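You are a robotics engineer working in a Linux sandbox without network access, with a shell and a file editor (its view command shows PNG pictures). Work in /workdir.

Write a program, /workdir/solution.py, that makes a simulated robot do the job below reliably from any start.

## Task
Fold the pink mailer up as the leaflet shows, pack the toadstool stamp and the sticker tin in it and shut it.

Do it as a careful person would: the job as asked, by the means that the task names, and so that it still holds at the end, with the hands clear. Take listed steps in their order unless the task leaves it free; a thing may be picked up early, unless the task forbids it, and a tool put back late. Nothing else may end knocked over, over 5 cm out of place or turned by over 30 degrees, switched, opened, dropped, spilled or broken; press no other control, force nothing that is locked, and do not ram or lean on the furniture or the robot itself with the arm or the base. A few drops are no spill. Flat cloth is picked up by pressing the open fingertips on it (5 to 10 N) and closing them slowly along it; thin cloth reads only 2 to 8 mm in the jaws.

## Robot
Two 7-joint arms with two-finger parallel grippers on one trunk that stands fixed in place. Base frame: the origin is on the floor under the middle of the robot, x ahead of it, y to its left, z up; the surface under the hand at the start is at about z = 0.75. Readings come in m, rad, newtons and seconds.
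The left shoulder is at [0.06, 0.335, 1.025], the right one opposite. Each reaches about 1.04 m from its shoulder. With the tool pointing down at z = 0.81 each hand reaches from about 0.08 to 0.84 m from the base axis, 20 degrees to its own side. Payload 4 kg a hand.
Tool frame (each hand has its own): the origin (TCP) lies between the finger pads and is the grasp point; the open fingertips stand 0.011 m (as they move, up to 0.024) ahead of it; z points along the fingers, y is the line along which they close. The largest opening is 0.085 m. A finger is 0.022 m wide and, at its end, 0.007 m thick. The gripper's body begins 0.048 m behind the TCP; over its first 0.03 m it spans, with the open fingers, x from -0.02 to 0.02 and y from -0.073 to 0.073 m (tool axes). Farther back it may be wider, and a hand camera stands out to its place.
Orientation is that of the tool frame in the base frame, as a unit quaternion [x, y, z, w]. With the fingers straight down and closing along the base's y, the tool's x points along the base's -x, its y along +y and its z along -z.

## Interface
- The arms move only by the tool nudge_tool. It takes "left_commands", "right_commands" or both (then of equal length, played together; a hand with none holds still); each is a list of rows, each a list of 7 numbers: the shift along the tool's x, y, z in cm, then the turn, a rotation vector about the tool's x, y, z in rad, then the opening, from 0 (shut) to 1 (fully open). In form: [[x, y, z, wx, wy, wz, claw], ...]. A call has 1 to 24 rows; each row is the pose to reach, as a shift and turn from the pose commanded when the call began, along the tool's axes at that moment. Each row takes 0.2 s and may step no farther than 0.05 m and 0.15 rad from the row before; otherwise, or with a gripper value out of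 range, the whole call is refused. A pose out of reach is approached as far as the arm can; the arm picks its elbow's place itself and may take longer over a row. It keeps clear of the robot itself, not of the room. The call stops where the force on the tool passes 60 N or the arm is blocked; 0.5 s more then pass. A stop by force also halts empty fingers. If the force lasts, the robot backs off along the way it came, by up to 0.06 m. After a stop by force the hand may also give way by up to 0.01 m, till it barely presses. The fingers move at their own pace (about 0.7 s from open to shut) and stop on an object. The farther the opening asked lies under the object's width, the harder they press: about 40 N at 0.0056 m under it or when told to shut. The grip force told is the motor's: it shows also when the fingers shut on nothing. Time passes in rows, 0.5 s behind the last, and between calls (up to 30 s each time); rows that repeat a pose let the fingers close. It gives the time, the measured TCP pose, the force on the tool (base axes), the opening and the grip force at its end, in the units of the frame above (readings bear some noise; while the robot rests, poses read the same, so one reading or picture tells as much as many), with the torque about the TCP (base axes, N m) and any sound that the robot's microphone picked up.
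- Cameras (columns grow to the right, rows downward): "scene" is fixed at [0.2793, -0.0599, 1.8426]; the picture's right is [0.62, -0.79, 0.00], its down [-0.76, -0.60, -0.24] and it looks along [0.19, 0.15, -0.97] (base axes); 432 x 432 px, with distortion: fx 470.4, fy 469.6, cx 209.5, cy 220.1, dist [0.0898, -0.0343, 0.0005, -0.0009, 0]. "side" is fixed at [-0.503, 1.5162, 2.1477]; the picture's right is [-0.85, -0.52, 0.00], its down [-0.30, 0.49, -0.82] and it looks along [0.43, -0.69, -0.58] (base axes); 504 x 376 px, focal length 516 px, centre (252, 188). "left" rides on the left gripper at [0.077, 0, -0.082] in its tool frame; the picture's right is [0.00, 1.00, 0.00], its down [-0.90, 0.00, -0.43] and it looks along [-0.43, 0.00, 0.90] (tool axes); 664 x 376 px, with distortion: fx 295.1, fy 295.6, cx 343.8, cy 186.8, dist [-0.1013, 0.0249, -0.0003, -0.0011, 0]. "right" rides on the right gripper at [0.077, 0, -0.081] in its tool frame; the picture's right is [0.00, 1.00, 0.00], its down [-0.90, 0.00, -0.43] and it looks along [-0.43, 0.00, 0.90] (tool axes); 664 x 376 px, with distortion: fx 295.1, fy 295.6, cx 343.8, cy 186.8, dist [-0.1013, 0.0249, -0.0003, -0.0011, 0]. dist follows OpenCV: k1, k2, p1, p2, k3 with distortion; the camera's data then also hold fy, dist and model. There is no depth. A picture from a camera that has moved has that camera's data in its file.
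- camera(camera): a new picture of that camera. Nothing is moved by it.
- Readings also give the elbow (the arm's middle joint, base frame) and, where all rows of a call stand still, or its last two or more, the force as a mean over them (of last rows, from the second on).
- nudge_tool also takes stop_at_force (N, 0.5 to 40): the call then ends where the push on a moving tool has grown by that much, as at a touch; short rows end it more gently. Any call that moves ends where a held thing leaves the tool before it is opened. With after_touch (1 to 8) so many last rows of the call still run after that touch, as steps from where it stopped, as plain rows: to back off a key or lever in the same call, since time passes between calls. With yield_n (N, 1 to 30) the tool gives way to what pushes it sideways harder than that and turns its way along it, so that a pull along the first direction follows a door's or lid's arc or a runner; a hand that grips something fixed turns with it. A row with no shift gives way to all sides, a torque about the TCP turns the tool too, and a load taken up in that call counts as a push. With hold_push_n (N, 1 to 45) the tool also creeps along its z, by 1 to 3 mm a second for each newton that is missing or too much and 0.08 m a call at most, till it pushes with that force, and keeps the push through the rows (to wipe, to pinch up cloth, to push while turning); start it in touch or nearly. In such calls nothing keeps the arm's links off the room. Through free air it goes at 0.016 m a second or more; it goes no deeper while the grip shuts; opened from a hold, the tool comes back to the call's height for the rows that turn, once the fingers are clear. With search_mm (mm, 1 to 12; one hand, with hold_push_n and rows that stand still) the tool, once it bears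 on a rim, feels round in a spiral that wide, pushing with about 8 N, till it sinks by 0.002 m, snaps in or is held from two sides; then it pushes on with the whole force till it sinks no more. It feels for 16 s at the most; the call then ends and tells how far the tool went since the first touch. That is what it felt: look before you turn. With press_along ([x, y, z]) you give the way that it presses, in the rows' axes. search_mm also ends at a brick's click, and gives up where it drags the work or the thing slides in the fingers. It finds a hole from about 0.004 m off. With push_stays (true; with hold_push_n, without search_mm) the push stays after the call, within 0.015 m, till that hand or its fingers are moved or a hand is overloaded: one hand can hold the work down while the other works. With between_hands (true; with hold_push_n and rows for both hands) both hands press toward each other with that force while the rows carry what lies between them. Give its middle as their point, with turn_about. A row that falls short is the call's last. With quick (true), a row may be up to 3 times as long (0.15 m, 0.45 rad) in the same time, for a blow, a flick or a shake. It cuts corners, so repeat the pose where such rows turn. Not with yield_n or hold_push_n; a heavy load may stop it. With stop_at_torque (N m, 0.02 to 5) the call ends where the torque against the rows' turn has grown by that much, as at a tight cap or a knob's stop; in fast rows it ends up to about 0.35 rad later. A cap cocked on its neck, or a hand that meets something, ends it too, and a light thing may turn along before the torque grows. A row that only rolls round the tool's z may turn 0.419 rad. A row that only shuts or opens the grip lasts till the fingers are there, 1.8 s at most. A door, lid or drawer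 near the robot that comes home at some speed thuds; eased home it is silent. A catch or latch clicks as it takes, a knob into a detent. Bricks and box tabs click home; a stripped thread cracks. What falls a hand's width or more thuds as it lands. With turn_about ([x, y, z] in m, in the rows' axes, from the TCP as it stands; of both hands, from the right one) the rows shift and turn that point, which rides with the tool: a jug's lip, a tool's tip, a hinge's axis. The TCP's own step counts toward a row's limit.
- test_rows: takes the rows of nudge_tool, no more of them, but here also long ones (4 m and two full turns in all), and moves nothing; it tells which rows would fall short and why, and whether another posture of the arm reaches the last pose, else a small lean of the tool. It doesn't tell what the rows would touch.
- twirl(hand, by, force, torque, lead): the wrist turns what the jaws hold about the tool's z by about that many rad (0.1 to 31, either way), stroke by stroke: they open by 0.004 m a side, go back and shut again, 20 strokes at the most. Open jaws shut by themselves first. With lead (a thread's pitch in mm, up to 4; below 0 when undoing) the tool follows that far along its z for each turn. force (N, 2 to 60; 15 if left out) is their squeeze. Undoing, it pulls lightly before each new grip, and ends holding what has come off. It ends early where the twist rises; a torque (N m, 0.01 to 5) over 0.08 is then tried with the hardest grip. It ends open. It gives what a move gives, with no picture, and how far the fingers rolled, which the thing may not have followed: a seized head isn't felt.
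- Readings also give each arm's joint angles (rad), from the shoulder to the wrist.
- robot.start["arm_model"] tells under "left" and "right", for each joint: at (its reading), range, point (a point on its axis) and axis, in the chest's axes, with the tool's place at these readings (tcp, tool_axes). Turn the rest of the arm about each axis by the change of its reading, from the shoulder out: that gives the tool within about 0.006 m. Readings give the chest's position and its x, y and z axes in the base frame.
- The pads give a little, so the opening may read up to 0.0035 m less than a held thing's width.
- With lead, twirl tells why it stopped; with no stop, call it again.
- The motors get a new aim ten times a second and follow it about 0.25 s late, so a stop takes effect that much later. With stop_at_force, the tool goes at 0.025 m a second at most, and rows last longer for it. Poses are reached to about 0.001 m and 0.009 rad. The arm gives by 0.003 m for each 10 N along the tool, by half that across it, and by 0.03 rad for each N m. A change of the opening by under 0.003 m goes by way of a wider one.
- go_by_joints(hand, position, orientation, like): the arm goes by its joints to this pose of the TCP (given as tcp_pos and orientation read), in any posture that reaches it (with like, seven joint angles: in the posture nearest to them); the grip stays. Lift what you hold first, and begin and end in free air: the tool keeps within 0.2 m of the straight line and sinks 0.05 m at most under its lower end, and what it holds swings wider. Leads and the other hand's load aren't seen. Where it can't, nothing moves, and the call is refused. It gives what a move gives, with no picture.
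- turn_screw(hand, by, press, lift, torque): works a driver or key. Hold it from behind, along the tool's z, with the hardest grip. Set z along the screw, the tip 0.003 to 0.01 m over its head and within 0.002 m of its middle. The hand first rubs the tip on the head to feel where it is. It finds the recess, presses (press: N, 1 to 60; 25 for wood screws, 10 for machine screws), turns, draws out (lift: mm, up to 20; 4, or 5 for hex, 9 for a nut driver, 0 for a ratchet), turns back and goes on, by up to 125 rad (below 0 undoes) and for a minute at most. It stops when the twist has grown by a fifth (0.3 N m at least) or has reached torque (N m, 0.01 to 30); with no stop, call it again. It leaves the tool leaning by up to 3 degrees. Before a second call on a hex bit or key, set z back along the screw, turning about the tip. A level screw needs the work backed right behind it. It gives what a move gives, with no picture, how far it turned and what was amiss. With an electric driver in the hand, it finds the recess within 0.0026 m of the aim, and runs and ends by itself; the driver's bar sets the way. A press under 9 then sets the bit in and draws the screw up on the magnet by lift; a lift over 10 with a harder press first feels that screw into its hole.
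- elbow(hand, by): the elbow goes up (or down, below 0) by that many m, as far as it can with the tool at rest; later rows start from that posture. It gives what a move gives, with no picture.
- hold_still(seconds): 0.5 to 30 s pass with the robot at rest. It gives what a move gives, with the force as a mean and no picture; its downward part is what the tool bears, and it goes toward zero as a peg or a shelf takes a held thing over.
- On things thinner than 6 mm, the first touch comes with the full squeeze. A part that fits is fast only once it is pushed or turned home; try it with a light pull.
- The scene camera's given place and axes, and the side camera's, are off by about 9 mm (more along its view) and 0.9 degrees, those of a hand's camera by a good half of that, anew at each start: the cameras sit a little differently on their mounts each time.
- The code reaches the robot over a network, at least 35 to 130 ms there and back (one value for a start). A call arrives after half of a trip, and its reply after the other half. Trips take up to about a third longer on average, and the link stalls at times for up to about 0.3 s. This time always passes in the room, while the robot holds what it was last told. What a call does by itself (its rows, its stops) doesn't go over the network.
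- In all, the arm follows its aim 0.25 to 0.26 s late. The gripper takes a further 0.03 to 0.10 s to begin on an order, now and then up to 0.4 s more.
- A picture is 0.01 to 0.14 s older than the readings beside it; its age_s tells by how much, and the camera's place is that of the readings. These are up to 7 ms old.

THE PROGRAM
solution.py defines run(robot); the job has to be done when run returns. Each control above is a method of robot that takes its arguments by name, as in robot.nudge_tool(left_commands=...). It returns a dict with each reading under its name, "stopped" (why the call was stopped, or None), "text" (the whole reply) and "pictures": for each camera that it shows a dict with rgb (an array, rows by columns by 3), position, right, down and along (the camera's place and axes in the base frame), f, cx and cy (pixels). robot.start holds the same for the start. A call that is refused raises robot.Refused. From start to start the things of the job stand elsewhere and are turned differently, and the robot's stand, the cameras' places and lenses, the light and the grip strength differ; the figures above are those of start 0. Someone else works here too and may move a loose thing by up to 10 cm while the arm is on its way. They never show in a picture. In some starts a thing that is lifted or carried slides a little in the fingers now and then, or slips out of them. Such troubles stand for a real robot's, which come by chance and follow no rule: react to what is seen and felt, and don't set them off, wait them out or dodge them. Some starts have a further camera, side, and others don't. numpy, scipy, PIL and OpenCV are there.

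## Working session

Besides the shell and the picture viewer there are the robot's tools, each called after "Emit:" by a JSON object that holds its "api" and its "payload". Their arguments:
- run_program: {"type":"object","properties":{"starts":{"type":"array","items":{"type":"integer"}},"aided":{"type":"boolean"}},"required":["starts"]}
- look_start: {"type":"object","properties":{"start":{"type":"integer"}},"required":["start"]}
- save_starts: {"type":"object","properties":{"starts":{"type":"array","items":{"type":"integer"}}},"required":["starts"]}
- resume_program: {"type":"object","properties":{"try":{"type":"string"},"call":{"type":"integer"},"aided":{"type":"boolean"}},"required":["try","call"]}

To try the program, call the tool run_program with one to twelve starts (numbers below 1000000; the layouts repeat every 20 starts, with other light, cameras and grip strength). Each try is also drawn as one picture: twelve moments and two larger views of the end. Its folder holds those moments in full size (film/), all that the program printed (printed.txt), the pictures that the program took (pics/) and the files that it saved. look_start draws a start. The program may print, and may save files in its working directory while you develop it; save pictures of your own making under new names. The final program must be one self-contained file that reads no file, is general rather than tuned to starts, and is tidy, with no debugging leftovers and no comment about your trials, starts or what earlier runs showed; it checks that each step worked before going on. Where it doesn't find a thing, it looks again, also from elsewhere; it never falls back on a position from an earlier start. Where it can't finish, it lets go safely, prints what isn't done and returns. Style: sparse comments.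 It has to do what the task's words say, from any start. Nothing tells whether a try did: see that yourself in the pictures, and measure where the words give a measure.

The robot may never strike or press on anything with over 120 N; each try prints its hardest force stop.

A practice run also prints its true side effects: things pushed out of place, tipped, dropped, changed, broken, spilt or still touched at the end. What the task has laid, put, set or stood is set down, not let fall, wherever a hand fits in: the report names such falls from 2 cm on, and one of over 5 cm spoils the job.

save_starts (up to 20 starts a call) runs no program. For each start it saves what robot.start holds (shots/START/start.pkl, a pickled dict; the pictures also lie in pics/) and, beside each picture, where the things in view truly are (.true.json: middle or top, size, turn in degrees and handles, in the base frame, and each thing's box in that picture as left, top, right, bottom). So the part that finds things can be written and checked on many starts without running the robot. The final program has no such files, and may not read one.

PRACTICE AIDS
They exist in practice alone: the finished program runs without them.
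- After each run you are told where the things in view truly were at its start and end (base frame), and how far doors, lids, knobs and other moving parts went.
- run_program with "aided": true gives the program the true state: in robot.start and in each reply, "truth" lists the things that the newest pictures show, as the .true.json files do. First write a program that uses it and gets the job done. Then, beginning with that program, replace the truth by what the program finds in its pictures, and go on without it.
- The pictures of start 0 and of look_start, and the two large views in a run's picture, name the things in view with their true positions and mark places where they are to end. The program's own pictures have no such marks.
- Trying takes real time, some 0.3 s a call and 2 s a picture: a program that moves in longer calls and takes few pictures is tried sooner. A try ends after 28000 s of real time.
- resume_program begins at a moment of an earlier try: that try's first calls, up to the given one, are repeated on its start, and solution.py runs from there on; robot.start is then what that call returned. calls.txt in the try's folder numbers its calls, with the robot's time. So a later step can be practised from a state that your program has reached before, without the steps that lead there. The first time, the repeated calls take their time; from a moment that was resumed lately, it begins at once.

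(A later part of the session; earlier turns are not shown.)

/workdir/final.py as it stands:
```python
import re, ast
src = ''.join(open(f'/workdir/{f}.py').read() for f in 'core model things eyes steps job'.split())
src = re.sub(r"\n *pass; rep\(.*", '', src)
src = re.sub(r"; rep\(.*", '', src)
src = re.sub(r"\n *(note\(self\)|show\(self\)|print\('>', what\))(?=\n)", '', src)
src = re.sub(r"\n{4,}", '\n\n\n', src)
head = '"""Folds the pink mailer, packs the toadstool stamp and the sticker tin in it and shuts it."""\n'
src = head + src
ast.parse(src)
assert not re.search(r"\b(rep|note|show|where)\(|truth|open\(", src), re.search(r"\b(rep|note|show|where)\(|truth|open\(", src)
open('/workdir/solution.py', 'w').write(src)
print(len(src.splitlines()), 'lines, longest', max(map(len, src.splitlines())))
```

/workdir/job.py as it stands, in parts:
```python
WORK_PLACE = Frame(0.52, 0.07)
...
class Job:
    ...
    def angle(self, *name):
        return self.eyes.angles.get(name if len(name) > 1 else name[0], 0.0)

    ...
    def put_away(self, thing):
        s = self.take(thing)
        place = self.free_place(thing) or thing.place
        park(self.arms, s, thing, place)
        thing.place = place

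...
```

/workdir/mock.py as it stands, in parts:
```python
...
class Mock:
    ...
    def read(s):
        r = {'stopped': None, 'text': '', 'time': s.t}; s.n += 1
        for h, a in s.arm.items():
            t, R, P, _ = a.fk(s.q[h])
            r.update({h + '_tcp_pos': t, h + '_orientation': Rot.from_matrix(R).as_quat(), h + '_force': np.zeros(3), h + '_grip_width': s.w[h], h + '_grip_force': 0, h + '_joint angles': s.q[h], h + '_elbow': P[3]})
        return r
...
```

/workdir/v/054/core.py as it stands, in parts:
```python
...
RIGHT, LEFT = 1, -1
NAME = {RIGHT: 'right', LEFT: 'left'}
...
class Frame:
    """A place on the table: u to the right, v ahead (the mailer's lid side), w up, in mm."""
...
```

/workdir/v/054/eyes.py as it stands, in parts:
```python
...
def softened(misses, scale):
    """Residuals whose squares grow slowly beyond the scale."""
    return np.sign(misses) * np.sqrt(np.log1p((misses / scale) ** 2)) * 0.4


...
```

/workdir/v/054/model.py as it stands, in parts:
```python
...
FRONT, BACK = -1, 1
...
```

```bash
cd /workdir && grep -h "set r" runs/054_start1*/dev.txt | cut -c1-60 | tr '\n' ';'; echo; mkdir -p v/055 && cp core.py model.py things.py eyes.py steps.py job.py v/055/; python3 final.py && python3 -m pyflakes solution.py 2>&1 | head; grep -n "pass$\|print(" solution.py; awk 'length>120' solution.py | cut -c1-200
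```

```text
[350] set r [17.9 -0.2  8.9] F [1.3 0.3 2.6] 526,74 5 t0 bw=;[38] set r [-79.7 403.4   4.5] F [-0.4 -0.2  0.8] 539,55 253;[357] set r [17.6 -0.6 10.2] F [1.3 0.1 3.6] 526,71 6 t0 bw=;[40] set r [386.4 159.4   5.5] F [0.1 0.1 1.4] 409,38 -3 t0 ;[370] set r [19.1  1.2 11.3] F [1.9 0.1 5.2] 526,70 4 t0 bw=;[39] set r [350.1   9.6   6. ] F [-0.3 -0.3  2.9] 386,-80 24;[356] set r [16.8  0.9  9.8] F [ 0.6 -1.   3.1] 524,71 5 t0 ;[39] set r [467.6  26.    4.6] F [-0.3 -0.3 -0.6] 438,109 4 ;[361] set r [17.8 -0.1 10.7] F [ 0.8 -1.2  5.1] 524,70 5 t0 ;[348] set r [19.1 -0.9  9.1] F [0.4 0.  0.1] 522,75 2 t0 bw=;[348] set r [18.  -0.4 10.3] F [-0.4  0.1  3.7] 521,70 2 t0 ;[43] set r [276.9 232.2   4.7] F [ 0.3 -0.4  1.8] 475,-44 -4;[370] set r [18.   0.1 10.4] F [0.5 0.  3.7] 516,71 2 t0 bw=;[38] set r [ 329.1 -170.8    5.9] F [0.1 0.6 2.4] 470,14 31 ;[358] set r [17.4  0.   8.4] F [ 0.7 -0.1  2.4] 519,71 3 t0 ;[25] set r [   8.3 -375.3    3.9] F [ 0.  -0.  -0.4] 449,18 ;[346] set r [17.9 -0.2 11.3] F [ 0.8 -1.   4.8] 523,72 4 t0 ;[38] set r [ 279.2 -139.5    6.1] F [-0.4 -0.9  4.9] 426,-73;[25] set r [286.  261.9   5.4] F [-0.4  0.4  0.6] 523,14 -57;[345] set r [16.2  0.3  9.4] F [0.9 0.4 2.5] 532,69 6 t0 bw=;
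1401 lines, longest 142
python3.13: No module named pyflakes
16:    pass
1229:            print(f'trouble when trying to {what}: {trouble}')
1397:            print(f'Stopped: {trouble}. Not done: ' + ', '.join(words for _, words in stages[i:]) + '.')
1401:    print('The mailer is folded, packed and shut.')
                return np.concatenate([softened(edge(placed), reach / 3) for edge in edges] + [(state - prior) / spread])
    (0, 35, 10, 140, 38), (45, 35, -4, 140, 38), (90, 30, -8, 160, 38), (135, 20, -16, 165, 38), (180, 14, -20, 165, 38)])
        lower = [bend[-1], (32, 109, -6, 34, 0), (48, 112, -16, 32.5, 0), (60, 113, -25, 31.5, 0), (72, 111, -30, 28, 0)]
            self.achieve(f'move the {thing.name} out of the way', clear, lambda: self.put_away(thing), tries=5, prepare=False)
        for e, label, hand, self.place in ((BACK, 'back', s, Frame(0.41, 0.05 * s, -54 * s)), (FRONT, 'front', RIGHT, WORK_PLACE)):
                         lambda: overfold_wall(arms, hand, e, self.angle('wall', e)), {('wall', e): 84, **{('ear', s, e): -15 for s in NAME}})
        self.achieve(f'lock the {NAME[s]} inner wall', lambda: seated and self.angle('outer', s) > 80, step, expected, tries=6)
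                             lambda: raise_lid(arms, RIGHT, self.angle('lid'), self.angle('tuck')), {'lid': 0, 'tuck': 30, **wings})
```

```bash
cd /workdir && python3 - <<'E'
def sub(f,a,b):
    s=open(f).read(); assert s.count(a)==1,(f,a); open(f,'w').write(s.replace(a,b))
sub('eyes.py',"""                return np.concatenate([softened(edge(placed), reach / 3) for edge in edges] + [(state - prior) / spread])""",
"""                return np.concatenate([softened(edge(placed), reach / 3) for edge in edges]
                                      + [(state - prior) / spread])""")
sub('steps.py',"""(135, 20, -16, 165, 38), (180, 14, -20, 165, 38)])""","""(135, 20, -16, 165, 38),
    (180, 14, -20, 165, 38)])""")
sub('steps.py',"""        lower = [bend[-1], (32, 109, -6, 34, 0), (48, 112, -16, 32.5, 0), (60, 113, -25, 31.5, 0), (72, 111, -30, 28, 0)]""",
"""        lower = [bend[-1], (32, 109, -6, 34, 0), (48, 112, -16, 32.5, 0), (60, 113, -25, 31.5, 0),
                 (72, 111, -30, 28, 0)]""")
sub('job.py',"""clear, lambda: self.put_away(thing), tries=5, prepare=False)""","""clear,
                         lambda: self.put_away(thing), tries=5, prepare=False)""")
sub('job.py',"""        for e, label, hand, self.place in ((BACK, 'back', s, Frame(0.41, 0.05 * s, -54 * s)), (FRONT, 'front', RIGHT, WORK_PLACE)):
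""","""        # The lid's far end is within reach only while the blank lies aslant.
        aslant = Frame(0.41, 0.05 * s, -54 * s)
        for e, label, hand, place in ((BACK, 'back', s, aslant), (FRONT, 'front', RIGHT, WORK_PLACE)):
            self.place = place
""")
sub('job.py',"""self.angle('wall', e)), {('wall', e): 84, **{('ear', s, e): -15 for s in NAME}})""","""self.angle('wall', e)),
                         {('wall', e): 84, ('ear', RIGHT, e): -15, ('ear', LEFT, e): -15})""")
sub('job.py',"""> 80, step, expected, tries=6)""","""> 80,
                     step, expected, tries=6)""")
sub('job.py',"""self.angle('tuck')), {'lid': 0, 'tuck': 30, **wings})""","""self.angle('tuck')),
                             {'lid': 0, 'tuck': 30, **wings})""")
E
python3 final.py; cp core.py model.py things.py eyes.py steps.py job.py v/055/; cp solution.py v/055/final_solution.py
```

```text
1411 lines, longest 120
```

Emit:
{"api": "run_program", "payload": {"starts": [112,113,114,115,116,117,118,119,120,121,122,123]}}

```text
start 112: the program ran to its end; ended at 843 s after 475 calls; force stops 0; side effects: none; picture: runs/056_start112/film.png
truly, at the start (base frame, m): pink mailer middle [0.412, -0.001, 0.751], turned -147.0 degrees; toadstool stamp middle [0.385, 0.283, 0.759], turned -92.0 degrees; pink mailer inside top [0.414, -0.005, 0.753], turned -147.0 degrees; sticker tin middle [0.51, -0.404, 0.758], turned 15.0 degrees; pink mailer left front ear middle [0.458, 0.126, 0.751], turned to -0.0 degrees (shut 90.0, open 0.0); pink mailer left inner wall middle [0.565, 0.099, 0.751], turned to 0.0 degrees (shut 90.0, open 0.0); pink mailer tuck flap middle [0.545, -0.204, 0.751], turned to -0.0 degrees (shut 90.0, open 0.0); pink mailer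 right lid wing middle [0.42, -0.193, 0.751], turned to 0.0 degrees (shut 90.0, open 0.0); pink mailer left wall top middle [0.538, 0.081, 0.751], turned to 0.0 degrees (shut 90.0, open 0.0); pink mailer left outer wall middle [0.51, 0.063, 0.751], turned to -0.0 degrees (shut 90.0, open 0.0); pink mailer lid middle [0.502, -0.139, 0.751], turned to -0.0 degrees (shut 90.0, open 0.0); pink mailer front wall middle [0.366, 0.068, 0.751], turned to 0.0 degrees (shut 90.0, open 0.0); pink mailer right back ear middle [0.366, -0.129, 0.751], turned to 0.0 degrees (shut 90.0, open 0.0); pink mailer back wall middle [0.458, -0.071, 0.751], turned to -0.0 degrees (shut 90.0, open 0.0); pink mailer left lid wing middle [0.585, -0.085, 0.751], turned to 0.0 degrees (shut 90.0, open 0.0); pink mailer left back ear middle [0.547, -0.01, 0.751], turned to 0.0 degrees (shut 90.0, open 0.0)
truly, at the end (base frame, m): pink mailer middle [0.533, 0.063, 0.751], turned -84.0 degrees; toadstool stamp middle [0.529, 0.107, 0.762], turned 7.0 degrees; pink mailer inside top [0.537, 0.063, 0.753], turned -84.0 degrees; sticker tin middle [0.53, 0.042, 0.761], turned 141.0 degrees; pink mailer right wall top middle [0.542, -0.022, 0.811], turned to 85.7 degrees (shut 90.0, open 0.0); pink mailer left wall top middle [0.525, 0.148, 0.81], turned to 90.7 degrees (shut 90.0, open 0.0); pink mailer right outer wall middle [0.542, -0.025, 0.781], turned to 89.5 degrees (shut 90.0, open 0.0); pink mailer right lid wing middle [0.542, -0.014, 0.787], turned to 89.0 degrees (shut 90.0, open 0.0); pink mailer right front ear middle [0.509, -0.025, 0.782], turned to 89.4 degrees (shut 90.0, open 0.0); pink mailer left outer wall middle [0.525, 0.151, 0.781], turned to 89.5 degrees (shut 90.0, open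 0.0); pink mailer right inner wall middle [0.542, -0.018, 0.782], turned to 93.6 degrees (shut 90.0, open 0.0); pink mailer left back ear middle [0.554, 0.151, 0.779], turned to 89.5 degrees (shut 90.0, open 0.0); pink mailer left lid wing middle [0.527, 0.14, 0.787], turned to 90.5 degrees (shut 90.0, open 0.0); pink mailer right back ear middle [0.571, -0.019, 0.779], turned to 89.5 degrees (shut 90.0, open 0.0); pink mailer left inner wall middle [0.525, 0.144, 0.781], turned to 88.6 degrees (shut 90.0, open 0.0); pink mailer left front ear middle [0.492, 0.144, 0.782], turned to 89.4 degrees (shut 90.0, open 0.0)
truly, parts that move: pink mailer left front ear turns from 90 (shut) to 0 (open) degrees: -0 at the start, -35 to 172 on the way, 89.4 at the end; pink mailer left inner wall turns from 90 (shut) to 0 (open) degrees: 0 at the start, 0 to 109.3 on the way, 88.6 at the end; pink mailer tuck flap turns from 90 (shut) to 0 (open) degrees: -0 at the start, -0.7 to 105 on the way, 88.2 at the end; pink mailer right lid wing turns from 90 (shut) to 0 (open) degrees: 0 at the start, 0 to 172 on the way, 89 at the end; pink mailer left wall top turns from 90 (shut) to 0 (open) degrees: 0 at the start, -0.9 to 98.5 on the way, 90.7 at the end; pink mailer left outer wall turns from 90 (shut) to 0 (open) degrees: -0 at the start, -0.1 to 90.4 on the way, 89.5 at the end; pink mailer lid turns from 90 (shut) to 0 (open) degrees: -0 at the start, -5 to 91.3 on the way, 91.2 at the end; pink mailer front wall turns from 90 (shut) to 0 (open) degrees: 0 at the start, 0 to 151.6 on the way, 84.5 at the end
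trouble when trying to pack the toadstool stamp: stopped in row 24 (left hand): the held thing left the tool; the commanded pose is now the measured one
trouble when trying to pack the sticker tin: stopped in row 18 (right hand): the held thing left the tool; the commanded pose is now the measured one
The mailer is folded, packed and shut.

start 113: the program ran to its end; ended at 840 s after 468 calls; force stops 0; side effects: none; picture: runs/056_start113/film.png
truly, at the start (base frame, m): pink mailer middle [0.421, 0.04, 0.751], turned -171.0 degrees; toadstool stamp middle [0.314, 0.22, 0.759], turned -3.0 degrees; pink mailer inside top [0.422, 0.036, 0.753], turned -171.0 degrees; sticker tin middle [0.387, -0.306, 0.758], turned 98.0 degrees; pink mailer tuck flap middle [0.46, -0.199, 0.751], turned to -0.0 degrees (shut 90.0, open 0.0); pink mailer left front ear middle [0.515, 0.138, 0.751], turned to -0.0 degrees (shut 90.0, open 0.0); pink mailer lid middle [0.448, -0.123, 0.751], turned to -0.0 degrees (shut 90.0, open 0.0); pink mailer front wall middle [0.408, 0.121, 0.751], turned to 0.0 degrees (shut 90.0, open 0.0); pink mailer left lid wing middle [0.545, -0.107, 0.751], turned to 0.0 degrees (shut 90.0, open 0.0); pink mailer right lid wing middle [0.351, -0.139, 0.751], turned to 0.0 degrees (shut 90.0, open 0.0); pink mailer left outer wall middle [0.538, 0.059, 0.751], turned to -0.0 degrees (shut 90.0, open 0.0); pink mailer left wall top middle [0.57, 0.064, 0.751], turned to 0.0 degrees (shut 90.0, open 0.0); pink mailer left inner wall middle [0.602, 0.069, 0.751], turned to 0.0 degrees (shut 90.0, open 0.0); pink mailer back wall middle [0.435, -0.042, 0.751], turned to -0.0 degrees (shut 90.0, open 0.0); pink mailer left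 back ear middle [0.541, -0.023, 0.751], turned to 0.0 degrees (shut 90.0, open 0.0); pink mailer right front ear middle [0.301, 0.103, 0.751], turned to -0.0 degrees (shut 90.0, open 0.0)
truly, at the end (base frame, m): pink mailer middle [0.53, 0.075, 0.751], turned -86.0 degrees; toadstool stamp middle [0.526, 0.12, 0.762], turned -176.0 degrees; pink mailer inside top [0.534, 0.075, 0.753], turned -86.0 degrees; sticker tin middle [0.531, 0.056, 0.761], turned -149.0 degrees; pink mailer right wall top middle [0.536, -0.01, 0.811], turned to 90.3 degrees (shut 90.0, open 0.0); pink mailer left wall top middle [0.524, 0.16, 0.811], turned to 89.3 degrees (shut 90.0, open 0.0); pink mailer right outer wall middle [0.536, -0.014, 0.781], turned to 89.5 degrees (shut 90.0, open 0.0); pink mailer left outer wall middle [0.524, 0.163, 0.781], turned to 89.5 degrees (shut 90.0, open 0.0); pink mailer right lid wing middle [0.536, -0.002, 0.787], turned to 89.1 degrees (shut 90.0, open 0.0); pink mailer right front ear middle [0.503, -0.013, 0.782], turned to 89.4 degrees (shut 90.0, open 0.0); pink mailer left back ear middle [0.554, 0.162, 0.779], turned to 89.5 degrees (shut 90.0, open 0.0); pink mailer left lid wing middle [0.526, 0.151, 0.787], turned to 91.8 degrees (shut 90.0, open 0.0); pink mailer right inner wall middle [0.536, -0.007, 0.781], turned to 89.0 degrees (shut 90.0, open 0.0); pink mailer left inner wall middle [0.525, 0.156, 0.782], turned to 90.0 degrees (shut 90.0, open 0.0); pink mailer right back ear middle [0.565, -0.008, 0.779], turned to 89.5 degrees (shut 90.0, open 0.0); pink mailer left front ear middle [0.492, 0.157, 0.782], turned to 89.4 degrees (shut 90.0, open 0.0)
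truly, parts that move: pink mailer tuck flap turns from 90 (shut) to 0 (open) degrees: -0 at the start, -0 to 103 on the way, 88.5 at the end; pink mailer left front ear turns from 90 (shut) to 0 (open) degrees: -0 at the start, -37.7 to 169.8 on the way, 89.4 at the end; pink mailer lid turns from 90 (shut) to 0 (open) degrees: -0 at the start, -6.3 to 90.9 on the way, 90.9 at the end; pink mailer front wall turns from 90 (shut) to 0 (open) degrees: 0 at the start, 0 to 152.4 on the way, 84.3 at the end; pink mailer left lid wing turns from 90 (shut) to 0 (open) degrees: 0 at the start, 0 to 172 on the way, 91.8 at the end; pink mailer right lid wing turns from 90 (shut) to 0 (open) degrees: 0 at the start, 0 to 172 on the way, 89.1 at the end; pink mailer left outer wall turns from 90 (shut) to 0 (open) degrees: -0 at the start, -0.1 to 90.4 on the way, 89.5 at the end; pink mailer left wall top turns from 90 (shut) to 0 (open) degrees: 0 at the start, -0.8 to 98.8 on the way, 89.3 at the end
trouble when trying to pack the sticker tin: stopped in row 19 (right hand): the held thing left the tool; the commanded pose is now the measured one
The mailer is folded, packed and shut.

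start 114: the program ran to its end; ended at 812 s after 455 calls; force stops 0; side effects: none; picture: runs/056_start114/film.png
truly, at the start (base frame, m): pink mailer middle [0.482, 0.082, 0.751], turned -119.0 degrees; toadstool stamp middle [0.417, 0.354, 0.759], turned -80.0 degrees; pink mailer inside top [0.485, 0.08, 0.753], turned -119.0 degrees; sticker tin middle [0.607, -0.239, 0.758], turned 166.0 degrees; pink mailer right inner wall middle [0.394, -0.079, 0.751], turned to 0.0 degrees (shut 90.0, open 0.0); pink mailer right wall top middle [0.409, -0.05, 0.751], turned to 0.0 degrees (shut 90.0, open 0.0); pink mailer right back ear middle [0.501, -0.052, 0.751], turned to 0.0 degrees (shut 90.0, open 0.0); pink mailer right outer wall middle [0.425, -0.021, 0.751], turned to -0.0 degrees (shut 90.0, open 0.0); pink mailer left inner wall middle [0.569, 0.243, 0.751], turned to 0.0 degrees (shut 90.0, open 0.0); pink mailer right lid wing middle [0.579, -0.083, 0.751], turned to 0.0 degrees (shut 90.0, open 0.0); pink mailer left front ear middle [0.462, 0.216, 0.751], turned to -0.0 degrees (shut 90.0, open 0.0); pink mailer left wall top middle [0.554, 0.215, 0.751], turned to 0.0 degrees (shut 90.0, open 0.0); pink mailer right front ear middle [0.358, 0.026, 0.751], turned to -0.0 degrees (shut 90.0, open 0.0); pink mailer left outer wall middle [0.538, 0.186, 0.751], turned to -0.0 degrees (shut 90.0, open 0.0); pink mailer back wall middle [0.555, 0.042, 0.751], turned to -0.0 degrees (shut 90.0, open 0.0); pink mailer lid middle [0.626, 0.003, 0.751], turned to -0.0 degrees (shut 90.0, open 0.0)
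truly, at the end (base frame, m): pink mailer middle [0.526, 0.072, 0.751], turned -89.0 degrees; toadstool stamp middle [0.524, 0.117, 0.762], turned -178.0 degrees; pink mailer inside top [0.53, 0.072, 0.753], turned -89.0 degrees; sticker tin middle [0.524, 0.055, 0.761], turned -134.0 degrees; pink mailer right wall top middle [0.528, -0.014, 0.81], turned to 91.0 degrees (shut 90.0, open 0.0); pink mailer left wall top middle [0.525, 0.157, 0.811], turned to 87.7 degrees (shut 90.0, open 0.0); pink mailer right outer wall middle [0.528, -0.017, 0.781], turned to 89.5 degrees (shut 90.0, open 0.0); pink mailer left outer wall middle [0.525, 0.16, 0.781], turned to 89.6 degrees (shut 90.0, open 0.0); pink mailer right lid wing middle [0.528, -0.005, 0.787], turned to 90.7 degrees (shut 90.0, open 0.0); pink mailer left lid wing middle [0.525, 0.148, 0.787], turned to 91.7 degrees (shut 90.0, open 0.0); pink mailer right inner wall middle [0.528, -0.01, 0.781], turned to 88.3 degrees (shut 90.0, open 0.0); pink mailer right front ear middle [0.495, -0.014, 0.782], turned to 89.4 degrees (shut 90.0, open 0.0); pink mailer left inner wall middle [0.525, 0.153, 0.782], turned to 92.1 degrees (shut 90.0, open 0.0); pink mailer left back ear middle [0.554, 0.157, 0.779], turned to 89.5 degrees (shut 90.0, open 0.0); pink mailer right back ear middle [0.557, -0.013, 0.779], turned to 89.5 degrees (shut 90.0, open 0.0); pink mailer left front ear middle [0.492, 0.156, 0.782], turned to 89.4 degrees (shut 90.0, open 0.0)
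truly, parts that move: pink mailer right inner wall turns from 90 (shut) to 0 (open) degrees: 0 at the start, 0 to 108.5 on the way, 88.3 at the end; pink mailer right wall top turns from 90 (shut) to 0 (open) degrees: 0 at the start, -0.9 to 99 on the way, 91 at the end; pink mailer right back ear turns from 90 (shut) to 0 (open) degrees: 0 at the start, -35.2 to 164.3 on the way, 89.5 at the end; pink mailer right outer wall turns from 90 (shut) to 0 (open) degrees: -0 at the start, -0 to 90.4 on the way, 89.5 at the end; pink mailer left inner wall turns from 90 (shut) to 0 (open) degrees: 0 at the start, 0 to 109.1 on the way, 92.1 at the end; pink mailer right lid wing turns from 90 (shut) to 0 (open) degrees: 0 at the start, 0 to 172 on the way, 90.7 at the end; pink mailer left front ear turns from 90 (shut) to 0 (open) degrees: -0 at the start, -36.6 to 172 on the way, 89.4 at the end; pink mailer left wall top turns from 90 (shut) to 0 (open) degrees: 0 at the start, -0.9 to 99 on the way, 87.7 at the end
trouble when trying to pack the toadstool stamp: the toadstool stamp is not in the fingers
The mailer is folded, packed and shut.

start 115: the program ran to its end; ended at 726 s after 413 calls; force stops 0; side effects: none; picture: runs/056_start115/film.png
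truly, at the start (base frame, m): pink mailer middle [0.447, 0.015, 0.751], turned -44.0 degrees; toadstool stamp middle [0.471, 0.405, 0.759], turned -132.0 degrees; pink mailer inside top [0.449, 0.017, 0.753], turned -44.0 degrees; sticker tin middle [0.444, -0.412, 0.758], turned -4.0 degrees; pink mailer right front ear middle [0.468, -0.119, 0.751], turned to -0.0 degrees (shut 90.0, open 0.0); pink mailer right inner wall middle [0.578, -0.113, 0.751], turned to 0.0 degrees (shut 90.0, open 0.0); pink mailer right wall top middle [0.555, -0.09, 0.751], turned to 0.0 degrees (shut 90.0, open 0.0); pink mailer right outer wall middle [0.531, -0.068, 0.751], turned to -0.0 degrees (shut 90.0, open 0.0); pink mailer right back ear middle [0.581, -0.002, 0.751], turned to 0.0 degrees (shut 90.0, open 0.0); pink mailer front wall middle [0.389, -0.045, 0.751], turned to 0.0 degrees (shut 90.0, open 0.0); pink mailer left lid wing middle [0.491, 0.202, 0.751], turned to 0.0 degrees (shut 90.0, open 0.0); mailer leaflet middle [0.822, -0.109, 0.883], turned -88.0 degrees; pink mailer back wall middle [0.504, 0.074, 0.751], turned to -0.0 degrees (shut 90.0, open 0.0); pink mailer left back ear middle [0.426, 0.149, 0.751], turned to 0.0 degrees (shut 90.0, open 0.0); pink mailer right lid wing middle [0.632, 0.064, 0.751], turned to 0.0 degrees (shut 90.0, open 0.0); pink mailer lid middle [0.561, 0.133, 0.751], turned to -0.0 degrees (shut 90.0, open 0.0)
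truly, at the end (base frame, m): pink mailer middle [0.522, 0.073, 0.751], turned -88.0 degrees; toadstool stamp middle [0.521, 0.119, 0.762], turned -177.0 degrees; pink mailer inside top [0.526, 0.073, 0.753], turned -88.0 degrees; sticker tin middle [0.521, 0.056, 0.761], turned 58.0 degrees; pink mailer right wall top middle [0.526, -0.012, 0.811], turned to 90.4 degrees (shut 90.0, open 0.0); pink mailer left wall top middle [0.518, 0.158, 0.811], turned to 88.1 degrees (shut 90.0, open 0.0); pink mailer right outer wall middle [0.526, -0.016, 0.781], turned to 89.5 degrees (shut 90.0, open 0.0); pink mailer left outer wall middle [0.518, 0.161, 0.781], turned to 89.5 degrees (shut 90.0, open 0.0); pink mailer right lid wing middle [0.526, -0.004, 0.787], turned to 90.1 degrees (shut 90.0, open 0.0); pink mailer left lid wing middle [0.519, 0.15, 0.787], turned to 90.6 degrees (shut 90.0, open 0.0); pink mailer right inner wall middle [0.526, -0.009, 0.781], turned to 88.9 degrees (shut 90.0, open 0.0); pink mailer left back ear middle [0.548, 0.159, 0.779], turned to 89.5 degrees (shut 90.0, open 0.0); pink mailer left inner wall middle [0.519, 0.154, 0.782], turned to 91.2 degrees (shut 90.0, open 0.0); pink mailer right front ear middle [0.495, -0.014, 0.78], turned to 89.5 degrees (shut 90.0, open 0.0); pink mailer right back ear middle [0.555, -0.011, 0.779], turned to 89.5 degrees (shut 90.0, open 0.0); pink mailer left front ear middle [0.488, 0.157, 0.78], turned to 89.4 degrees (shut 90.0, open 0.0)
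truly, parts that move: pink mailer right front ear turns from 90 (shut) to 0 (open) degrees: -0 at the start, -38.7 to 172 on the way, 89.5 at the end; pink mailer right inner wall turns from 90 (shut) to 0 (open) degrees: 0 at the start, 0 to 109 on the way, 88.9 at the end; pink mailer right wall top turns from 90 (shut) to 0 (open) degrees: 0 at the start, -0.8 to 99.2 on the way, 90.4 at the end; pink mailer right outer wall turns from 90 (shut) to 0 (open) degrees: -0 at the start, -0.1 to 90.4 on the way, 89.5 at the end; pink mailer right back ear turns from 90 (shut) to 0 (open) degrees: 0 at the start, -33.4 to 164.7 on the way, 89.5 at the end; pink mailer front wall turns from 90 (shut) to 0 (open) degrees: 0 at the start, 0 to 152.7 on the way, 88.2 at the end; pink mailer left lid wing turns from 90 (shut) to 0 (open) degrees: 0 at the start, 0 to 172 on the way, 90.6 at the end; pink mailer back wall turns from 90 (shut) to 0 (open) degrees: -0 at the start, -0 to 150.9 on the way, 91.3 at the end
The mailer is folded, packed and shut.

start 116: the program ran to its end; ended at 799 s after 450 calls; force stops 0; side effects: none; picture: runs/056_start116/film.png
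truly, at the start (base frame, m): pink mailer middle [0.397, -0.089, 0.751], turned -88.0 degrees; toadstool stamp middle [0.614, 0.308, 0.759], turned 92.0 degrees; pink mailer inside top [0.401, -0.089, 0.753], turned -88.0 degrees; sticker tin middle [0.503, -0.273, 0.758], turned -180.0 degrees; pink mailer left inner wall middle [0.389, 0.094, 0.751], turned to 0.0 degrees (shut 90.0, open 0.0); pink mailer left wall top middle [0.391, 0.062, 0.751], turned to 0.0 degrees (shut 90.0, open 0.0); pink mailer left outer wall middle [0.392, 0.029, 0.751], turned to -0.0 degrees (shut 90.0, open 0.0); pink mailer left back ear middle [0.474, 0.023, 0.751], turned to 0.0 degrees (shut 90.0, open 0.0); pink mailer right back ear middle [0.483, -0.194, 0.751], turned to 0.0 degrees (shut 90.0, open 0.0); pink mailer right wall top middle [0.403, -0.24, 0.751], turned to 0.0 degrees (shut 90.0, open 0.0); pink mailer right inner wall middle [0.405, -0.272, 0.751], turned to 0.0 degrees (shut 90.0, open 0.0); pink mailer right outer wall middle [0.402, -0.207, 0.751], turned to -0.0 degrees (shut 90.0, open 0.0); pink mailer right lid wing middle [0.566, -0.181, 0.751], turned to 0.0 degrees (shut 90.0, open 0.0); pink mailer left lid wing middle [0.558, 0.016, 0.751], turned to 0.0 degrees (shut 90.0, open 0.0); pink mailer left front ear middle [0.311, 0.016, 0.751], turned to -0.0 degrees (shut 90.0, open 0.0); pink mailer back wall middle [0.48, -0.086, 0.751], turned to -0.0 degrees (shut 90.0, open 0.0)
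truly, at the end (base frame, m): pink mailer middle [0.531, 0.07, 0.751], turned -86.0 degrees; toadstool stamp middle [0.526, 0.117, 0.762], turned 5.0 degrees; pink mailer inside top [0.535, 0.071, 0.753], turned -86.0 degrees; sticker tin middle [0.53, 0.054, 0.761], turned -115.0 degrees; pink mailer right wall top middle [0.537, -0.015, 0.81], turned to 91.0 degrees (shut 90.0, open 0.0); pink mailer left wall top middle [0.525, 0.155, 0.811], turned to 86.6 degrees (shut 90.0, open 0.0); pink mailer right outer wall middle [0.538, -0.018, 0.781], turned to 89.5 degrees (shut 90.0, open 0.0); pink mailer right lid wing middle [0.537, -0.006, 0.787], turned to 90.7 degrees (shut 90.0, open 0.0); pink mailer left outer wall middle [0.524, 0.159, 0.781], turned to 89.5 degrees (shut 90.0, open 0.0); pink mailer left lid wing middle [0.526, 0.147, 0.787], turned to 90.2 degrees (shut 90.0, open 0.0); pink mailer left back ear middle [0.554, 0.157, 0.779], turned to 89.5 degrees (shut 90.0, open 0.0); pink mailer right inner wall middle [0.537, -0.011, 0.781], turned to 88.3 degrees (shut 90.0, open 0.0); pink mailer right front ear middle [0.507, -0.017, 0.78], turned to 89.5 degrees (shut 90.0, open 0.0); pink mailer left inner wall middle [0.525, 0.151, 0.782], turned to 92.7 degrees (shut 90.0, open 0.0); pink mailer right back ear middle [0.567, -0.012, 0.779], turned to 89.5 degrees (shut 90.0, open 0.0); pink mailer left front ear middle [0.494, 0.153, 0.78], turned to 89.5 degrees (shut 90.0, open 0.0)
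truly, parts that move: pink mailer left inner wall turns from 90 (shut) to 0 (open) degrees: 0 at the start, 0 to 110.7 on the way, 92.7 at the end; pink mailer left wall top turns from 90 (shut) to 0 (open) degrees: 0 at the start, -0.9 to 98.9 on the way, 86.6 at the end; pink mailer left outer wall turns from 90 (shut) to 0 (open) degrees: -0 at the start, -0.1 to 90.4 on the way, 89.5 at the end; pink mailer left back ear turns from 90 (shut) to 0 (open) degrees: 0 at the start, -34.6 to 166.7 on the way, 89.5 at the end; pink mailer right back ear turns from 90 (shut) to 0 (open) degrees: 0 at the start, -34.7 to 165.7 on the way, 89.5 at the end; pink mailer right wall top turns from 90 (shut) to 0 (open) degrees: 0 at the start, -0.9 to 99.2 on the way, 91 at the end; pink mailer right inner wall turns from 90 (shut) to 0 (open) degrees: 0 at the start, 0 to 106.9 on the way, 88.3 at the end; pink mailer right outer wall turns from 90 (shut) to 0 (open) degrees: -0 at the start, -0.1 to 90.4 on the way, 89.5 at the end
The mailer is folded, packed and shut.

start 117: the program ran to its end; ended at 806 s after 452 calls; force stops 0; side effects: none; picture: runs/056_start117/film.png
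truly, at the start (base frame, m): pink mailer middle [0.422, -0.05, 0.751], turned -135.0 degrees; toadstool stamp middle [0.368, 0.321, 0.759], turned -26.0 degrees; pink mailer inside top [0.425, -0.053, 0.753], turned -135.0 degrees; sticker tin middle [0.44, -0.304, 0.758], turned 128.0 degrees; pink mailer right back ear middle [0.404, -0.184, 0.751], turned to 0.0 degrees (shut 90.0, open 0.0); pink mailer left front ear middle [0.441, 0.085, 0.751], turned to -0.0 degrees (shut 90.0, open 0.0); pink mailer right lid wing middle [0.47, -0.236, 0.751], turned to 0.0 degrees (shut 90.0, open 0.0); pink mailer back wall middle [0.482, -0.108, 0.751], turned to -0.0 degrees (shut 90.0, open 0.0); pink mailer right outer wall middle [0.339, -0.134, 0.751], turned to -0.0 degrees (shut 90.0, open 0.0); pink mailer right wall top middle [0.316, -0.157, 0.751], turned to 0.0 degrees (shut 90.0, open 0.0); pink mailer left wall top middle [0.528, 0.057, 0.751], turned to 0.0 degrees (shut 90.0, open 0.0); pink mailer lid middle [0.539, -0.166, 0.751], turned to -0.0 degrees (shut 90.0, open 0.0); pink mailer left outer wall middle [0.505, 0.034, 0.751], turned to -0.0 degrees (shut 90.0, open 0.0); pink mailer left inner wall middle [0.551, 0.08, 0.751], turned to 0.0 degrees (shut 90.0, open 0.0); pink mailer right inner wall middle [0.294, -0.18, 0.751], turned to 0.0 degrees (shut 90.0, open 0.0); pink mailer front wall middle [0.364, 0.008, 0.751], turned to 0.0 degrees (shut 90.0, open 0.0)
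truly, at the end (base frame, m): pink mailer middle [0.529, 0.069, 0.751], turned -88.0 degrees; toadstool stamp middle [0.526, 0.116, 0.762], turned -178.0 degrees; pink mailer inside top [0.533, 0.069, 0.753], turned -88.0 degrees; sticker tin middle [0.527, 0.052, 0.761], turned -170.0 degrees; pink mailer right wall top middle [0.532, -0.017, 0.811], turned to 90.4 degrees (shut 90.0, open 0.0); pink mailer left wall top middle [0.526, 0.154, 0.811], turned to 87.1 degrees (shut 90.0, open 0.0); pink mailer right outer wall middle [0.532, -0.02, 0.781], turned to 89.5 degrees (shut 90.0, open 0.0); pink mailer right lid wing middle [0.532, -0.008, 0.788], turned to 90.8 degrees (shut 90.0, open 0.0); pink mailer left outer wall middle [0.526, 0.157, 0.781], turned to 89.5 degrees (shut 90.0, open 0.0); pink mailer left lid wing middle [0.527, 0.145, 0.788], turned to 90.5 degrees (shut 90.0, open 0.0); pink mailer right inner wall middle [0.532, -0.013, 0.781], turned to 88.9 degrees (shut 90.0, open 0.0); pink mailer left back ear middle [0.556, 0.155, 0.779], turned to 89.5 degrees (shut 90.0, open 0.0); pink mailer right front ear middle [0.5, -0.018, 0.781], turned to 89.4 degrees (shut 90.0, open 0.0); pink mailer left inner wall middle [0.526, 0.15, 0.782], turned to 92.2 degrees (shut 90.0, open 0.0); pink mailer right back ear middle [0.561, -0.016, 0.779], turned to 89.5 degrees (shut 90.0, open 0.0); pink mailer left front ear middle [0.494, 0.153, 0.781], turned to 89.4 degrees (shut 90.0, open 0.0)
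truly, parts that move: pink mailer right back ear turns from 90 (shut) to 0 (open) degrees: 0 at the start, -35.3 to 165.6 on the way, 89.5 at the end; pink mailer left front ear turns from 90 (shut) to 0 (open) degrees: -0 at the start, -35 to 172 on the way, 89.4 at the end; pink mailer right lid wing turns from 90 (shut) to 0 (open) degrees: 0 at the start, 0 to 172 on the way, 90.8 at the end; pink mailer back wall turns from 90 (shut) to 0 (open) degrees: -0 at the start, -0 to 151.5 on the way, 91.3 at the end; pink mailer right outer wall turns from 90 (shut) to 0 (open) degrees: -0 at the start, -0 to 90.4 on the way, 89.5 at the end; pink mailer right wall top turns from 90 (shut) to 0 (open) degrees: 0 at the start, -0.9 to 98.9 on the way, 90.4 at the end; pink mailer left wall top turns from 90 (shut) to 0 (open) degrees: 0 at the start, -0.8 to 98.7 on the way, 87.1 at the end; pink mailer lid turns from 90 (shut) to 0 (open) degrees: -0 at the start, -6.9 to 89.4 on the way, 89.4 at the end
The mailer is folded, packed and shut.

start 118: the program ran to its end; ended at 811 s after 457 calls; force stops 0; side effects: none; picture: runs/056_start118/film.png
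truly, at the start (base frame, m): pink mailer middle [0.458, 0.128, 0.751], turned 169.0 degrees; toadstool stamp middle [0.435, 0.307, 0.759], turned -118.0 degrees; pink mailer inside top [0.457, 0.124, 0.753], turned 169.0 degrees; sticker tin middle [0.384, -0.284, 0.758], turned 40.0 degrees; pink mailer left lid wing middle [0.522, -0.053, 0.751], turned to 0.0 degrees (shut 90.0, open 0.0); pink mailer tuck flap middle [0.41, -0.109, 0.751], turned to -0.0 degrees (shut 90.0, open 0.0); pink mailer lid middle [0.425, -0.033, 0.751], turned to -0.0 degrees (shut 90.0, open 0.0); pink mailer left back ear middle [0.548, 0.026, 0.751], turned to 0.0 degrees (shut 90.0, open 0.0); pink mailer front wall middle [0.474, 0.209, 0.751], turned to 0.0 degrees (shut 90.0, open 0.0); pink mailer back wall middle [0.441, 0.046, 0.751], turned to -0.0 degrees (shut 90.0, open 0.0); pink mailer right front ear middle [0.368, 0.229, 0.751], turned to -0.0 degrees (shut 90.0, open 0.0); pink mailer right lid wing middle [0.328, -0.014, 0.751], turned to 0.0 degrees (shut 90.0, open 0.0); pink mailer left front ear middle [0.58, 0.186, 0.751], turned to -0.0 degrees (shut 90.0, open 0.0); pink mailer left outer wall middle [0.573, 0.104, 0.751], turned to -0.0 degrees (shut 90.0, open 0.0); pink mailer left wall top middle [0.606, 0.098, 0.751], turned to 0.0 degrees (shut 90.0, open 0.0); pink mailer left inner wall middle [0.637, 0.091, 0.751], turned to 0.0 degrees (shut 90.0, open 0.0)
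truly, at the end (base frame, m): pink mailer middle [0.529, 0.074, 0.751], turned -87.0 degrees; toadstool stamp middle [0.528, 0.12, 0.762], turned -175.0 degrees; pink mailer inside top [0.533, 0.074, 0.753], turned -87.0 degrees; sticker tin middle [0.528, 0.058, 0.761], turned 138.0 degrees; pink mailer right wall top middle [0.534, -0.012, 0.811], turned to 87.6 degrees (shut 90.0, open 0.0); pink mailer left wall top middle [0.524, 0.159, 0.811], turned to 89.1 degrees (shut 90.0, open 0.0); pink mailer right outer wall middle [0.534, -0.015, 0.781], turned to 89.5 degrees (shut 90.0, open 0.0); pink mailer right lid wing middle [0.534, -0.003, 0.787], turned to 90.8 degrees (shut 90.0, open 0.0); pink mailer right inner wall middle [0.534, -0.008, 0.782], turned to 91.7 degrees (shut 90.0, open 0.0); pink mailer left outer wall middle [0.524, 0.162, 0.781], turned to 89.5 degrees (shut 90.0, open 0.0); pink mailer right front ear middle [0.503, -0.013, 0.78], turned to 89.5 degrees (shut 90.0, open 0.0); pink mailer right back ear middle [0.563, -0.01, 0.779], turned to 89.5 degrees (shut 90.0, open 0.0); pink mailer left lid wing middle [0.525, 0.15, 0.787], turned to 90.6 degrees (shut 90.0, open 0.0); pink mailer left back ear middle [0.553, 0.16, 0.779], turned to 89.5 degrees (shut 90.0, open 0.0); pink mailer left inner wall middle [0.524, 0.155, 0.782], turned to 90.2 degrees (shut 90.0, open 0.0); pink mailer left front ear middle [0.493, 0.157, 0.78], turned to 89.4 degrees (shut 90.0, open 0.0)
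truly, parts that move: pink mailer left lid wing turns from 90 (shut) to 0 (open) degrees: 0 at the start, 0 to 172 on the way, 90.6 at the end; pink mailer tuck flap turns from 90 (shut) to 0 (open) degrees: -0 at the start, -0 to 108.6 on the way, 88.3 at the end; pink mailer lid turns from 90 (shut) to 0 (open) degrees: -0 at the start, -6 to 91.2 on the way, 91.2 at the end; pink mailer left back ear turns from 90 (shut) to 0 (open) degrees: 0 at the start, -35.2 to 165.4 on the way, 89.5 at the end; pink mailer front wall turns from 90 (shut) to 0 (open) degrees: 0 at the start, 0 to 152.5 on the way, 87.8 at the end; pink mailer back wall turns from 90 (shut) to 0 (open) degrees: -0 at the start, -0 to 151.4 on the way, 91.3 at the end; pink mailer right front ear turns from 90 (shut) to 0 (open) degrees: -0 at the start, -37.8 to 171.7 on the way, 89.5 at the end; pink mailer right lid wing turns from 90 (shut) to 0 (open) degrees: 0 at the start, 0 to 172 on the way, 90.8 at the end
trouble when trying to pack the sticker tin: stopped in row 11 (right hand): the held thing left the tool; the commanded pose is now the measured one
The mailer is folded, packed and shut.

start 119: the program ran to its end; ended at 808 s after 441 calls; force stops 0; side effects: none; picture: runs/056_start119/film.png
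truly, at the start (base frame, m): pink mailer middle [0.315, 0.134, 0.751], turned -79.0 degrees; toadstool stamp middle [0.36, 0.48, 0.759], turned -134.0 degrees; pink mailer inside top [0.319, 0.135, 0.753], turned -79.0 degrees; sticker tin middle [0.484, -0.085, 0.758], turned 95.0 degrees; pink mailer right outer wall middle [0.337, 0.018, 0.751], turned to -0.0 degrees (shut 90.0, open 0.0); pink mailer right wall top middle [0.343, -0.014, 0.751], turned to 0.0 degrees (shut 90.0, open 0.0); pink mailer right back ear middle [0.415, 0.043, 0.751], turned to 0.0 degrees (shut 90.0, open 0.0); pink mailer right inner wall middle [0.349, -0.046, 0.751], turned to 0.0 degrees (shut 90.0, open 0.0); pink mailer right front ear middle [0.255, 0.012, 0.751], turned to -0.0 degrees (shut 90.0, open 0.0); pink mailer right lid wing middle [0.495, 0.068, 0.751], turned to 0.0 degrees (shut 90.0, open 0.0); pink mailer back wall middle [0.397, 0.15, 0.751], turned to -0.0 degrees (shut 90.0, open 0.0); pink mailer front wall middle [0.234, 0.119, 0.751], turned to 0.0 degrees (shut 90.0, open 0.0); pink mailer lid middle [0.476, 0.165, 0.751], turned to -0.0 degrees (shut 90.0, open 0.0); pink mailer left back ear middle [0.375, 0.256, 0.751], turned to 0.0 degrees (shut 90.0, open 0.0); pink mailer tuck flap middle [0.553, 0.18, 0.751], turned to -0.0 degrees (shut 90.0, open 0.0); pink mailer left outer wall middle [0.293, 0.25, 0.751], turned to -0.0 degrees (shut 90.0, open 0.0)
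truly, at the end (base frame, m): pink mailer middle [0.524, 0.069, 0.751], turned -83.0 degrees; toadstool stamp middle [0.52, 0.115, 0.762], turned -172.0 degrees; pink mailer inside top [0.528, 0.07, 0.753], turned -83.0 degrees; sticker tin middle [0.522, 0.052, 0.761], turned 161.0 degrees; pink mailer right wall top middle [0.534, -0.015, 0.81], turned to 90.7 degrees (shut 90.0, open 0.0); pink mailer left wall top middle [0.514, 0.154, 0.81], turned to 90.6 degrees (shut 90.0, open 0.0); pink mailer right outer wall middle [0.534, -0.019, 0.781], turned to 89.5 degrees (shut 90.0, open 0.0); pink mailer right lid wing middle [0.535, -0.007, 0.788], turned to 90.8 degrees (shut 90.0, open 0.0); pink mailer left back ear middle [0.544, 0.157, 0.78], turned to 89.5 degrees (shut 90.0, open 0.0); pink mailer left outer wall middle [0.514, 0.157, 0.781], turned to 89.5 degrees (shut 90.0, open 0.0); pink mailer right front ear middle [0.502, -0.019, 0.781], turned to 89.4 degrees (shut 90.0, open 0.0); pink mailer left lid wing middle [0.517, 0.146, 0.788], turned to 91.1 degrees (shut 90.0, open 0.0); pink mailer right inner wall middle [0.533, -0.011, 0.781], turned to 88.6 degrees (shut 90.0, open 0.0); pink mailer left inner wall middle [0.515, 0.15, 0.781], turned to 88.7 degrees (shut 90.0, open 0.0); pink mailer right back ear middle [0.564, -0.012, 0.78], turned to 89.5 degrees (shut 90.0, open 0.0); pink mailer left front ear middle [0.482, 0.15, 0.781], turned to 89.4 degrees (shut 90.0, open 0.0)
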